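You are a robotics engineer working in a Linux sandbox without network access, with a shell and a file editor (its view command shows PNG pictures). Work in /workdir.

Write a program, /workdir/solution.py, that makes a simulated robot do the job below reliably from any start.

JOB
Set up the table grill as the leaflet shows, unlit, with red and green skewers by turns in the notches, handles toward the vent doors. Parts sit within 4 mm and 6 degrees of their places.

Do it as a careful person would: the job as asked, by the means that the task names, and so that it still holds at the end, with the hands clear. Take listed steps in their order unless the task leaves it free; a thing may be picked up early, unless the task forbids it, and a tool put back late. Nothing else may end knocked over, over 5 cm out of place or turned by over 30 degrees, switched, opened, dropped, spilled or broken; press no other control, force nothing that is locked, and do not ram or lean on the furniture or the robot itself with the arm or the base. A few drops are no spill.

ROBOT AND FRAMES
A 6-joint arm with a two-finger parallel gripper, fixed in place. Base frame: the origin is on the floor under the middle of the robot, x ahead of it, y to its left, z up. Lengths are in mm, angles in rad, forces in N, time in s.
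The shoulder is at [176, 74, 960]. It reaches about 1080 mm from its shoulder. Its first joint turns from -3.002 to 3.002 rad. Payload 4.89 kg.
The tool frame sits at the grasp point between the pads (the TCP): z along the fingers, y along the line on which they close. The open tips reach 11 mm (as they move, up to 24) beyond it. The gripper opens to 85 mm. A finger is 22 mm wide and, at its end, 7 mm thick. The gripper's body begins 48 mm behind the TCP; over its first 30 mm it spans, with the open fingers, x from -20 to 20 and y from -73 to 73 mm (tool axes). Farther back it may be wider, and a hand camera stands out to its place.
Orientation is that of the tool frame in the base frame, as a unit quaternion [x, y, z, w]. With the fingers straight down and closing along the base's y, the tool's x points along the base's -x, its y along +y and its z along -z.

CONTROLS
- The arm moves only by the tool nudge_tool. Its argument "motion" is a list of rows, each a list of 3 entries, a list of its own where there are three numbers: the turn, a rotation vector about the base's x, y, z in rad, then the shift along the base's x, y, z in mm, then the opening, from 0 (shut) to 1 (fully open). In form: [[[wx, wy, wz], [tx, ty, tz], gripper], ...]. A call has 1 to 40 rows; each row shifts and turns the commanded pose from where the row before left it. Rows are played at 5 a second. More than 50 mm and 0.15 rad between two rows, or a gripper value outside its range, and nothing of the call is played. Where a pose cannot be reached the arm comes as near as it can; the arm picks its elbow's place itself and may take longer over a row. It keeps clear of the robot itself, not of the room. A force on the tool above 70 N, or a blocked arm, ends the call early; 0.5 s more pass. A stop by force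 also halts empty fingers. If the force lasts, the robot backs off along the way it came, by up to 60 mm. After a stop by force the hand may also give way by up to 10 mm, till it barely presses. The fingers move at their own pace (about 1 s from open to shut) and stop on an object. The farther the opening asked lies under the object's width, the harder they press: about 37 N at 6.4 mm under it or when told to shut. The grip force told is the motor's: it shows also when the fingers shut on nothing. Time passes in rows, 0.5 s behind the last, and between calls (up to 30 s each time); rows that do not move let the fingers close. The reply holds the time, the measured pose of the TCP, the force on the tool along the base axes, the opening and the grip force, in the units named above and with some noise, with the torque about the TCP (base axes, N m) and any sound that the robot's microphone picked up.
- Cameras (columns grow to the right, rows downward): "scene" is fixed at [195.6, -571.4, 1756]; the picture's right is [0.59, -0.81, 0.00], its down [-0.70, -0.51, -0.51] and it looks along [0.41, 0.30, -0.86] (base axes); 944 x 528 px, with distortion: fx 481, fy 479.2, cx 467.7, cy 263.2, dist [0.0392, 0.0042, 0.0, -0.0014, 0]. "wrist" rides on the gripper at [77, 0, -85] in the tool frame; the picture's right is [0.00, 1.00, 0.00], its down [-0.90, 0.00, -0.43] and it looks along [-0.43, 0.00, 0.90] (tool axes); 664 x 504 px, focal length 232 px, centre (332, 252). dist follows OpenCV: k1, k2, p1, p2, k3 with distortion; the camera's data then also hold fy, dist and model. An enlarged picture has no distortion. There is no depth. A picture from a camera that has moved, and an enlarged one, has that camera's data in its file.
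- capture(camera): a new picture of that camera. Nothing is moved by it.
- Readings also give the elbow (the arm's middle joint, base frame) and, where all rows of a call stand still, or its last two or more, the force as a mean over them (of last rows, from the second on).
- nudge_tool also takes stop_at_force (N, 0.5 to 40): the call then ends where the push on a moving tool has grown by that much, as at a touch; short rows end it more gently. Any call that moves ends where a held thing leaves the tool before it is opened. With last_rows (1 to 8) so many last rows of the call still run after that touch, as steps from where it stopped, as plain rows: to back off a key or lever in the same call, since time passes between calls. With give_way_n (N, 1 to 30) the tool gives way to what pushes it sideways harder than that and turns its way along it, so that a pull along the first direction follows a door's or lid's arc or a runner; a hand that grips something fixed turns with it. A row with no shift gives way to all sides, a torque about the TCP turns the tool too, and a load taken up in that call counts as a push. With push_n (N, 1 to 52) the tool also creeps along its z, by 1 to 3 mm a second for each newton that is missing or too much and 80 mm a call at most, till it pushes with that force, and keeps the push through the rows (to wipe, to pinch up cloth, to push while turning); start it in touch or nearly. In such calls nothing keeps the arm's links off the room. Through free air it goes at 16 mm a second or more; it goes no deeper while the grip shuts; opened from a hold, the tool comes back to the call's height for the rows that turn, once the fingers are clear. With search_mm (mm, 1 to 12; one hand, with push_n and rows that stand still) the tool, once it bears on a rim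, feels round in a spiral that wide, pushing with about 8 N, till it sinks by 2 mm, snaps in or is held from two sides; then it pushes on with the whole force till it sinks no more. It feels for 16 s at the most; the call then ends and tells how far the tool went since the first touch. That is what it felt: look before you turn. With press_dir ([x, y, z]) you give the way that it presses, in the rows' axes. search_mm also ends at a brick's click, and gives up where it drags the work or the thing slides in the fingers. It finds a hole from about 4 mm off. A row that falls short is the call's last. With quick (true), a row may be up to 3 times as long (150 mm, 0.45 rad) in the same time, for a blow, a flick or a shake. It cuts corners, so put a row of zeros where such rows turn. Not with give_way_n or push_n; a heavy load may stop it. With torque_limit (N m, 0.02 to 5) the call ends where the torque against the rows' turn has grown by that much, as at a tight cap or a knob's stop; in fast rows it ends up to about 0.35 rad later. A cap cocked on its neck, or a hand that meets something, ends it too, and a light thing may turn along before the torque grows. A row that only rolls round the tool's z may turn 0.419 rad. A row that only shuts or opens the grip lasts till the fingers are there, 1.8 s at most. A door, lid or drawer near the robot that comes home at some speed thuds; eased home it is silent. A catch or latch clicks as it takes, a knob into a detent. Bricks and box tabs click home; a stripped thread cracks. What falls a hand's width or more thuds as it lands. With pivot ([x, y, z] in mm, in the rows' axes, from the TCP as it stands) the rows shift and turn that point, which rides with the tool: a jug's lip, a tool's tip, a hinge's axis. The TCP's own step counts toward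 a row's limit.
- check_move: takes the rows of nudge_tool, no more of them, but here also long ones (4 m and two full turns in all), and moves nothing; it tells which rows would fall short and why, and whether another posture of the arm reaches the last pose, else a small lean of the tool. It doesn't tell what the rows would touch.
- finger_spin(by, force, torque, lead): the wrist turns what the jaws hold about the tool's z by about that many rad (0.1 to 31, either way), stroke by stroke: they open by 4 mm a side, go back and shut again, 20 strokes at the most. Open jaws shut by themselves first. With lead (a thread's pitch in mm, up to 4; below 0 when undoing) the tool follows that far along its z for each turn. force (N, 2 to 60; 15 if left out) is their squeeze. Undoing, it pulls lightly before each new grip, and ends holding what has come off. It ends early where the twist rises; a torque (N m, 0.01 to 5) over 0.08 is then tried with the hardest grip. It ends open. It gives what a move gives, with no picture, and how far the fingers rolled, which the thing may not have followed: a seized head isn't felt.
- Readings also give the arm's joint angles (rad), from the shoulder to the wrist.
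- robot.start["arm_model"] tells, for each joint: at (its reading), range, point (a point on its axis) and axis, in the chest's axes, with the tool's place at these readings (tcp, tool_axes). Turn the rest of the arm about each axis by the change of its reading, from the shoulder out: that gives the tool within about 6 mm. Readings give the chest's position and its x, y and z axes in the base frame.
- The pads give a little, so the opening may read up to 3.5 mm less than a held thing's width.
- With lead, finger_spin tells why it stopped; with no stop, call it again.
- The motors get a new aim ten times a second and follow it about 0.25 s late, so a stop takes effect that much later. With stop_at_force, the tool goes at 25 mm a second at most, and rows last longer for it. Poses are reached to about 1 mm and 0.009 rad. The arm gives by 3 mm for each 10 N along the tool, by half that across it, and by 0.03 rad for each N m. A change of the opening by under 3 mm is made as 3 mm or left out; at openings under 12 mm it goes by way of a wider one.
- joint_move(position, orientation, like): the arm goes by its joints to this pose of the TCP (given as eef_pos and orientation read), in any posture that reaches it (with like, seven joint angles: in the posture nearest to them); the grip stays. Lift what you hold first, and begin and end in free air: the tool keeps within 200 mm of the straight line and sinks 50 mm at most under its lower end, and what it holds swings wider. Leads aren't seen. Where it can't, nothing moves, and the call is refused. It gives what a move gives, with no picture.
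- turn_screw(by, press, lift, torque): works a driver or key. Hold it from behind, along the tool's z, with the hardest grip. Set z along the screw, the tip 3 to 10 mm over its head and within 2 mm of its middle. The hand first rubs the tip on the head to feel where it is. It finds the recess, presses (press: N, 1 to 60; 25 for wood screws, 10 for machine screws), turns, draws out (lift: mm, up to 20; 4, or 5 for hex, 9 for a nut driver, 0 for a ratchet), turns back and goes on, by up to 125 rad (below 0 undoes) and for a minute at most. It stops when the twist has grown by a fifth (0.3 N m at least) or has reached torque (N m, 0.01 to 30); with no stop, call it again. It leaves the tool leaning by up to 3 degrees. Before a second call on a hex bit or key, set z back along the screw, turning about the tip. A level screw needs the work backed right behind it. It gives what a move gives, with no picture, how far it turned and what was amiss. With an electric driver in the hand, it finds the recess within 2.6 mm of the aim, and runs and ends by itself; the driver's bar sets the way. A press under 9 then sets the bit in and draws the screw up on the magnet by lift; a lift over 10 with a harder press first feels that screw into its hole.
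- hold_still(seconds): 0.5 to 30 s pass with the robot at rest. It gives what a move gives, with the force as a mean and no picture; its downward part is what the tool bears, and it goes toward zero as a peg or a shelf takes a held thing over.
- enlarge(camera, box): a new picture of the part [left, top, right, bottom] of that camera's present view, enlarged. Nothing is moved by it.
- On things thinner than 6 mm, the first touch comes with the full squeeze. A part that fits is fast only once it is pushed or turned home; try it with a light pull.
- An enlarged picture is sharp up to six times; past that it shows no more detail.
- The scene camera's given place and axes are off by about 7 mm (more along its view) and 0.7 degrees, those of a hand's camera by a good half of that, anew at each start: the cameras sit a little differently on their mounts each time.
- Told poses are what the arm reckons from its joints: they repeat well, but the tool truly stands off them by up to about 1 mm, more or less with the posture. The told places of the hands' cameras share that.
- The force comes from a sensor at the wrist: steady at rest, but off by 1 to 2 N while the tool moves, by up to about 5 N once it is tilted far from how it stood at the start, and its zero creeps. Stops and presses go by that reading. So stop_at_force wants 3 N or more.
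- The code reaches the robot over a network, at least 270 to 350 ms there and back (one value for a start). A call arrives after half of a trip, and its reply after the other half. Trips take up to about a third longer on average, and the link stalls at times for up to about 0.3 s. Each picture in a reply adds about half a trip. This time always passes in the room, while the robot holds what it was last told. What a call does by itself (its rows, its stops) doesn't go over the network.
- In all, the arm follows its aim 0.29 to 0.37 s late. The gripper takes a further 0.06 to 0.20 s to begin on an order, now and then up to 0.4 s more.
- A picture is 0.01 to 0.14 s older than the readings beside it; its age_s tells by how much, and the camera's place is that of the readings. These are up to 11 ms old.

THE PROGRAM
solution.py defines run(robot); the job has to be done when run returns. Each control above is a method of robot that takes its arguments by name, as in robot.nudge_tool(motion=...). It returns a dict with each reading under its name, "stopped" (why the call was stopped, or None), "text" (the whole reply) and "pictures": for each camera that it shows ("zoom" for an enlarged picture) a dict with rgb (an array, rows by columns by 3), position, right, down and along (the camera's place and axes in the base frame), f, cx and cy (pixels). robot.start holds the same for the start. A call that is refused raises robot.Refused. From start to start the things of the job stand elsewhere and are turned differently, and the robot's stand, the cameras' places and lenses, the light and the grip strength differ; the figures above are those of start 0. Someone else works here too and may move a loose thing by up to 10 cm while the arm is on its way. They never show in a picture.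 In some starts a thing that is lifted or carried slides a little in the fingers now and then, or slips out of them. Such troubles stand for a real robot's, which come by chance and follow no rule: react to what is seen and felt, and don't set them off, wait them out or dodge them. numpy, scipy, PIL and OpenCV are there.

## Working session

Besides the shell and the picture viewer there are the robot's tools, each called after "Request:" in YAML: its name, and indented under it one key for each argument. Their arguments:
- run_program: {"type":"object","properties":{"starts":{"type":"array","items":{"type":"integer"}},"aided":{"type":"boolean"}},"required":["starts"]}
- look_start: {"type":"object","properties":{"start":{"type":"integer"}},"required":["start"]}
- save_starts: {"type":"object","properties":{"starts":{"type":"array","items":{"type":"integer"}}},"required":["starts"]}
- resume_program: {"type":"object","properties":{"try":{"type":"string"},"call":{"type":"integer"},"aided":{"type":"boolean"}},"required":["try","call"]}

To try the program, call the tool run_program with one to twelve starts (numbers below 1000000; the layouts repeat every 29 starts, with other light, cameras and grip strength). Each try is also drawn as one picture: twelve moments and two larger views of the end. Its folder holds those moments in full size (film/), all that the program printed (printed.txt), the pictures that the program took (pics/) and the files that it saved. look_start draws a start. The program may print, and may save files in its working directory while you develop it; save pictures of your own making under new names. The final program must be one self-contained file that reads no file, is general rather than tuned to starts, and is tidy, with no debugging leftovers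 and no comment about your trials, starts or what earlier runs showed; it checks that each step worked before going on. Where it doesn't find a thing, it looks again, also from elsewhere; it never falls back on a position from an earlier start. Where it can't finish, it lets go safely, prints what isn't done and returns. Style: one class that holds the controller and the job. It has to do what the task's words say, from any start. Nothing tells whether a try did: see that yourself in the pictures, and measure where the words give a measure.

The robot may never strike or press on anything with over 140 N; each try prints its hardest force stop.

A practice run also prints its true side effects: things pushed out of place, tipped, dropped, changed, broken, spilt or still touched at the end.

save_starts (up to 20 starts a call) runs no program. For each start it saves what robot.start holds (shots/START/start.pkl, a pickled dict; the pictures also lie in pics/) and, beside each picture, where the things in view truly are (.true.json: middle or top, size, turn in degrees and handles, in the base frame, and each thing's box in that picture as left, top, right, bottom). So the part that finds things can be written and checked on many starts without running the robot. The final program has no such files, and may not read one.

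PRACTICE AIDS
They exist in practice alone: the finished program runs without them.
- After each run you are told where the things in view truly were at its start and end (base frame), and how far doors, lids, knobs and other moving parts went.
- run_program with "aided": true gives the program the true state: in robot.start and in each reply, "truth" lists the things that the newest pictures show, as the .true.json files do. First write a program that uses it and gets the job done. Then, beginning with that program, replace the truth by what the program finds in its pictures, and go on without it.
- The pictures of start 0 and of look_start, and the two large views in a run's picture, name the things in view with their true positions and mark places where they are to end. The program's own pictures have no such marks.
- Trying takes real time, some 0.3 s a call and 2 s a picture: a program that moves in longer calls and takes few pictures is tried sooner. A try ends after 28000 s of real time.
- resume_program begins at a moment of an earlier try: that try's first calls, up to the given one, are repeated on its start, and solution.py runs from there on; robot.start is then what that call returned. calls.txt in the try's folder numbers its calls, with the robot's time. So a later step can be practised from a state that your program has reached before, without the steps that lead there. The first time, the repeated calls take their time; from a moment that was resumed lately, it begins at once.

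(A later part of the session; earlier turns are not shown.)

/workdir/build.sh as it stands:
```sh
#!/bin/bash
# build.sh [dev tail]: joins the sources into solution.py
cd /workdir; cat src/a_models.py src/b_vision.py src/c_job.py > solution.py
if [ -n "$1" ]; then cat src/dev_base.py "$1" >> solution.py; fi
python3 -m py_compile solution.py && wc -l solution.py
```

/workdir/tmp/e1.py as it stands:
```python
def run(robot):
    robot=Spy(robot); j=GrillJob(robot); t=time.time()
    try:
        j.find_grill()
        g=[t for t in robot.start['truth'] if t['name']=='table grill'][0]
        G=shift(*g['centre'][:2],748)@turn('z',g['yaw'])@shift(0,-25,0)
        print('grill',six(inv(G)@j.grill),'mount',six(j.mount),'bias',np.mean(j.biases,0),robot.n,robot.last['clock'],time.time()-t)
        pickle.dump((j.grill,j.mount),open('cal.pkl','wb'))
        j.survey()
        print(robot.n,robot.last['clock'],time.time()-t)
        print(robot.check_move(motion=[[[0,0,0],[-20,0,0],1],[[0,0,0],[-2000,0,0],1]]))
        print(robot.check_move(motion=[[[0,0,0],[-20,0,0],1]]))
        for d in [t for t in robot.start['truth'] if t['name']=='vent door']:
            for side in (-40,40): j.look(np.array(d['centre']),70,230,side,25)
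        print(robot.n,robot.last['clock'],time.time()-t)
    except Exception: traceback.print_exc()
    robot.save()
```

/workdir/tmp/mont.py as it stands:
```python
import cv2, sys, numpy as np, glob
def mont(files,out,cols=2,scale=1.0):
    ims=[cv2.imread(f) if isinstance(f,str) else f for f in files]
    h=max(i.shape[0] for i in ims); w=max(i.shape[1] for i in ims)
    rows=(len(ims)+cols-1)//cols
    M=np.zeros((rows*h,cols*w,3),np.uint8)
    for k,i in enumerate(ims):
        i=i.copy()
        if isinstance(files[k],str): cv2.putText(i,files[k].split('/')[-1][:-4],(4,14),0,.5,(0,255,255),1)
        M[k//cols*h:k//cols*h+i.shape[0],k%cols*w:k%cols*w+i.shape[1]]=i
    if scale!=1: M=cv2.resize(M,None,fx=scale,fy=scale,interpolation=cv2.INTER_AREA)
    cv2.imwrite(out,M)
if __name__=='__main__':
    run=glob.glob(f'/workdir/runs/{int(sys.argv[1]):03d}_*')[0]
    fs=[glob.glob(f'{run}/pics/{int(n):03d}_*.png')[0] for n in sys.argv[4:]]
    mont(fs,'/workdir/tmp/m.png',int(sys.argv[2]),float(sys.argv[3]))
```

Request:
run_program:
  starts: [0,7]
  aided: true

```text
start 0: the program ran to its end; ended at 50 s after 23 calls; force stops 0; side effects: none; picture: runs/007_start0/film.png
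truly, at the start (base frame, mm): table grill middle [721.0, -339.0, 803.0], turned -135.0 degrees; ash pan middle [1051.0, -77.0, 759.0], turned 168.0 degrees; fire grate middle [891.0, -170.0, 759.0], turned -45.0 degrees; glaze pot middle [751.0, -55.0, 774.0], turned -132.0 degrees; charcoal log middle [467.0, -368.0, 761.0], turned 177.0 degrees; charcoal log middle [422.0, -413.0, 761.0], turned 177.0 degrees; charcoal log middle [376.0, -458.0, 761.0], turned 177.0 degrees; charcoal log middle [331.0, -503.0, 761.0], turned 177.0 degrees; vent door middle [877.0, 108.0, 747.0], turned -161.0 degrees; vent door middle [857.0, 11.0, 753.0], turned -135.0 degrees; notched rail middle [585.0, -203.0, 759.0], turned -135.0 degrees; notched rail middle [613.0, -231.0, 759.0], turned -135.0 degrees; tuna skewer middle [647.0, -501.0, 758.0], turned -131.0 degrees; leek skewer middle [504.0, -573.0, 758.0], turned -135.0 degrees; tuna skewer middle [572.0, -505.0, 758.0], turned -135.0 degrees; leek skewer middle [470.0, -607.0, 758.0], turned -135.0 degrees
truly, at the end (base frame, mm): table grill middle [721.0, -339.0, 803.0], turned -135.0 degrees; ash pan middle [1051.0, -77.0, 759.0], turned 168.0 degrees; fire grate middle [891.0, -170.0, 759.0], turned -45.0 degrees; glaze pot middle [751.0, -55.0, 774.0], turned -132.0 degrees; charcoal log middle [467.0, -368.0, 761.0], turned 177.0 degrees; charcoal log middle [422.0, -413.0, 761.0], turned 177.0 degrees; charcoal log middle [376.0, -458.0, 761.0], turned 177.0 degrees; charcoal log middle [331.0, -503.0, 761.0], turned 177.0 degrees; vent door middle [877.0, 108.0, 747.0], turned -161.0 degrees; vent door middle [857.0, 11.0, 753.0], turned -135.0 degrees; notched rail middle [585.0, -203.0, 759.0],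 turned -135.0 degrees; notched rail middle [613.0, -231.0, 759.0], turned -135.0 degrees; tuna skewer middle [647.0, -501.0, 758.0], turned -131.0 degrees; leek skewer middle [504.0, -573.0, 758.0], turned -135.0 degrees; tuna skewer middle [572.0, -505.0, 758.0], turned -135.0 degrees; leek skewer middle [470.0, -607.0, 758.0], turned -135.0 degrees
grill [ 0.3   0.48  0.48 -0.   -0.   -0.05] mount [-1.78 -5.4   1.15  0.22 -0.07 -0.08] bias [ 0.5  -0.93  0.62] 12 30.3 20.43316102027893
22 48.9 31.848992824554443
Traceback (most recent call last):
  File "solution.py", line 968, in run
    print(robot.check_move(motion=[[[0,0,0],[-20,0,0],1],[[0,0,0],[-2000,0,0],1]]))
          ~~~~~~~~~~~~~~~~^^^^^^^^^^^^^^^^^^^^^^^^^^^^^^^^^^^^^^^^^^^^^^^^^^^^^^^^
  File "solution.py", line 948, in call
    r=f(**kw); s.n+=1
Refused: -2000 is not a number from -1500 to 1500

start 7: the program ran to its end; ended at 49 s after 23 calls; force stops 0; side effects: none; picture: runs/007_start7/film.png
truly, at the start (base frame, mm): table grill middle [483.0, 654.0, 803.0], turned -45.0 degrees; ash pan middle [195.0, 986.0, 759.0], turned 72.0 degrees; fire grate middle [372.0, 841.0, 759.0], turned -137.0 degrees; glaze pot middle [165.0, 653.0, 770.0], turned 64.0 degrees; charcoal log middle [511.0, 399.0, 761.0], turned -111.0 degrees; charcoal log middle [556.0, 354.0, 761.0], turned -111.0 degrees; charcoal log middle [602.0, 309.0, 761.0], turned -111.0 degrees; charcoal log middle [647.0, 263.0, 761.0], turned -111.0 degrees; vent door middle [123.0, 742.0, 760.0], turned -140.0 degrees; vent door middle [253.0, 690.0, 753.0], turned -103.0 degrees; notched rail middle [347.0, 518.0, 759.0], turned -45.0 degrees; notched rail middle [375.0, 546.0, 759.0], turned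 -45.0 degrees; tuna skewer middle [615.0, 538.0, 758.0], turned -45.0 degrees; leek skewer middle [717.0, 436.0, 758.0], turned -45.0 degrees; tuna skewer middle [640.0, 494.0, 758.0], turned -37.0 degrees; leek skewer middle [796.0, 444.0, 758.0], turned 126.0 degrees
truly, at the end (base frame, mm): table grill middle [483.0, 654.0, 803.0], turned -45.0 degrees; ash pan middle [195.0, 986.0, 759.0], turned 72.0 degrees; fire grate middle [372.0, 841.0, 759.0], turned -137.0 degrees; glaze pot middle [165.0, 653.0, 770.0], turned 64.0 degrees; charcoal log middle [511.0, 399.0, 761.0], turned -111.0 degrees; charcoal log middle [556.0, 354.0, 761.0], turned -111.0 degrees; charcoal log middle [602.0, 309.0, 761.0], turned -111.0 degrees; charcoal log middle [647.0, 263.0, 761.0], turned -111.0 degrees; vent door middle [123.0, 742.0, 760.0], turned -140.0 degrees; vent door middle [253.0, 690.0, 753.0], turned -103.0 degrees; notched rail middle [347.0, 518.0, 759.0], turned -45.0 degrees; notched rail middle [375.0, 546.0, 759.0], turned -45.0 degrees; tuna skewer middle [615.0, 538.0, 758.0], turned -45.0 degrees; leek skewer middle [717.0, 436.0, 758.0], turned -45.0 degrees; tuna skewer middle [640.0, 494.0, 758.0], turned -37.0 degrees; leek skewer middle [796.0, 444.0, 758.0], turned 126.0 degrees
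grill [ 1.36  0.75  1.19 -0.   -0.   -0.04] mount [ 0.99 -0.98 -8.09  0.2  -0.17 -0.25] bias [0.81 0.11 0.44] 12 29.4 19.233211278915405
22 47.7 29.929070711135864
Traceback (most recent call last):
  File "solution.py", line 968, in run
    print(robot.check_move(motion=[[[0,0,0],[-20,0,0],1],[[0,0,0],[-2000,0,0],1]]))
          ~~~~~~~~~~~~~~~~^^^^^^^^^^^^^^^^^^^^^^^^^^^^^^^^^^^^^^^^^^^^^^^^^^^^^^^^
  File "solution.py", line 948, in call
    r=f(**kw); s.n+=1
Refused: -2000 is not a number from -1500 to 1500
```

```bash
cd /workdir && sed -i 's/-2000,0,0/-1400,0,0/; s/print(robot.check_move(motion=\[\[\[0,0,0\],\[-20,0,0\],1\]\]))/print(robot.check_move(motion=[[[0,0,0],[-20,0,0],1]])["text"])/' tmp/e1.py && sed -i "s/for d in \[t for t in robot.start\['truth'\] if t\['name'\]=='vent door'\]:/for d in [t for t in robot.start['truth'] if t['name']=='vent door']:/" tmp/e1.py && ./build.sh tmp/e1.py && python3 tmp/mont.py 7 3 1 2 4 6 8 10 12 14 16 18 20 22
```

```text
974 solution.py
Traceback (most recent call last):
  File "/workdir/tmp/mont.py", line 15, in <module>
    fs=[glob.glob(f'{run}/pics/{int(n):03d}_*.png')[0] for n in sys.argv[4:]]
        ~~~~~~~~~~~~~~~~~~~~~~~~~~~~~~~~~~~~~~~~~~~^^^
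IndexError: list index out of range
```

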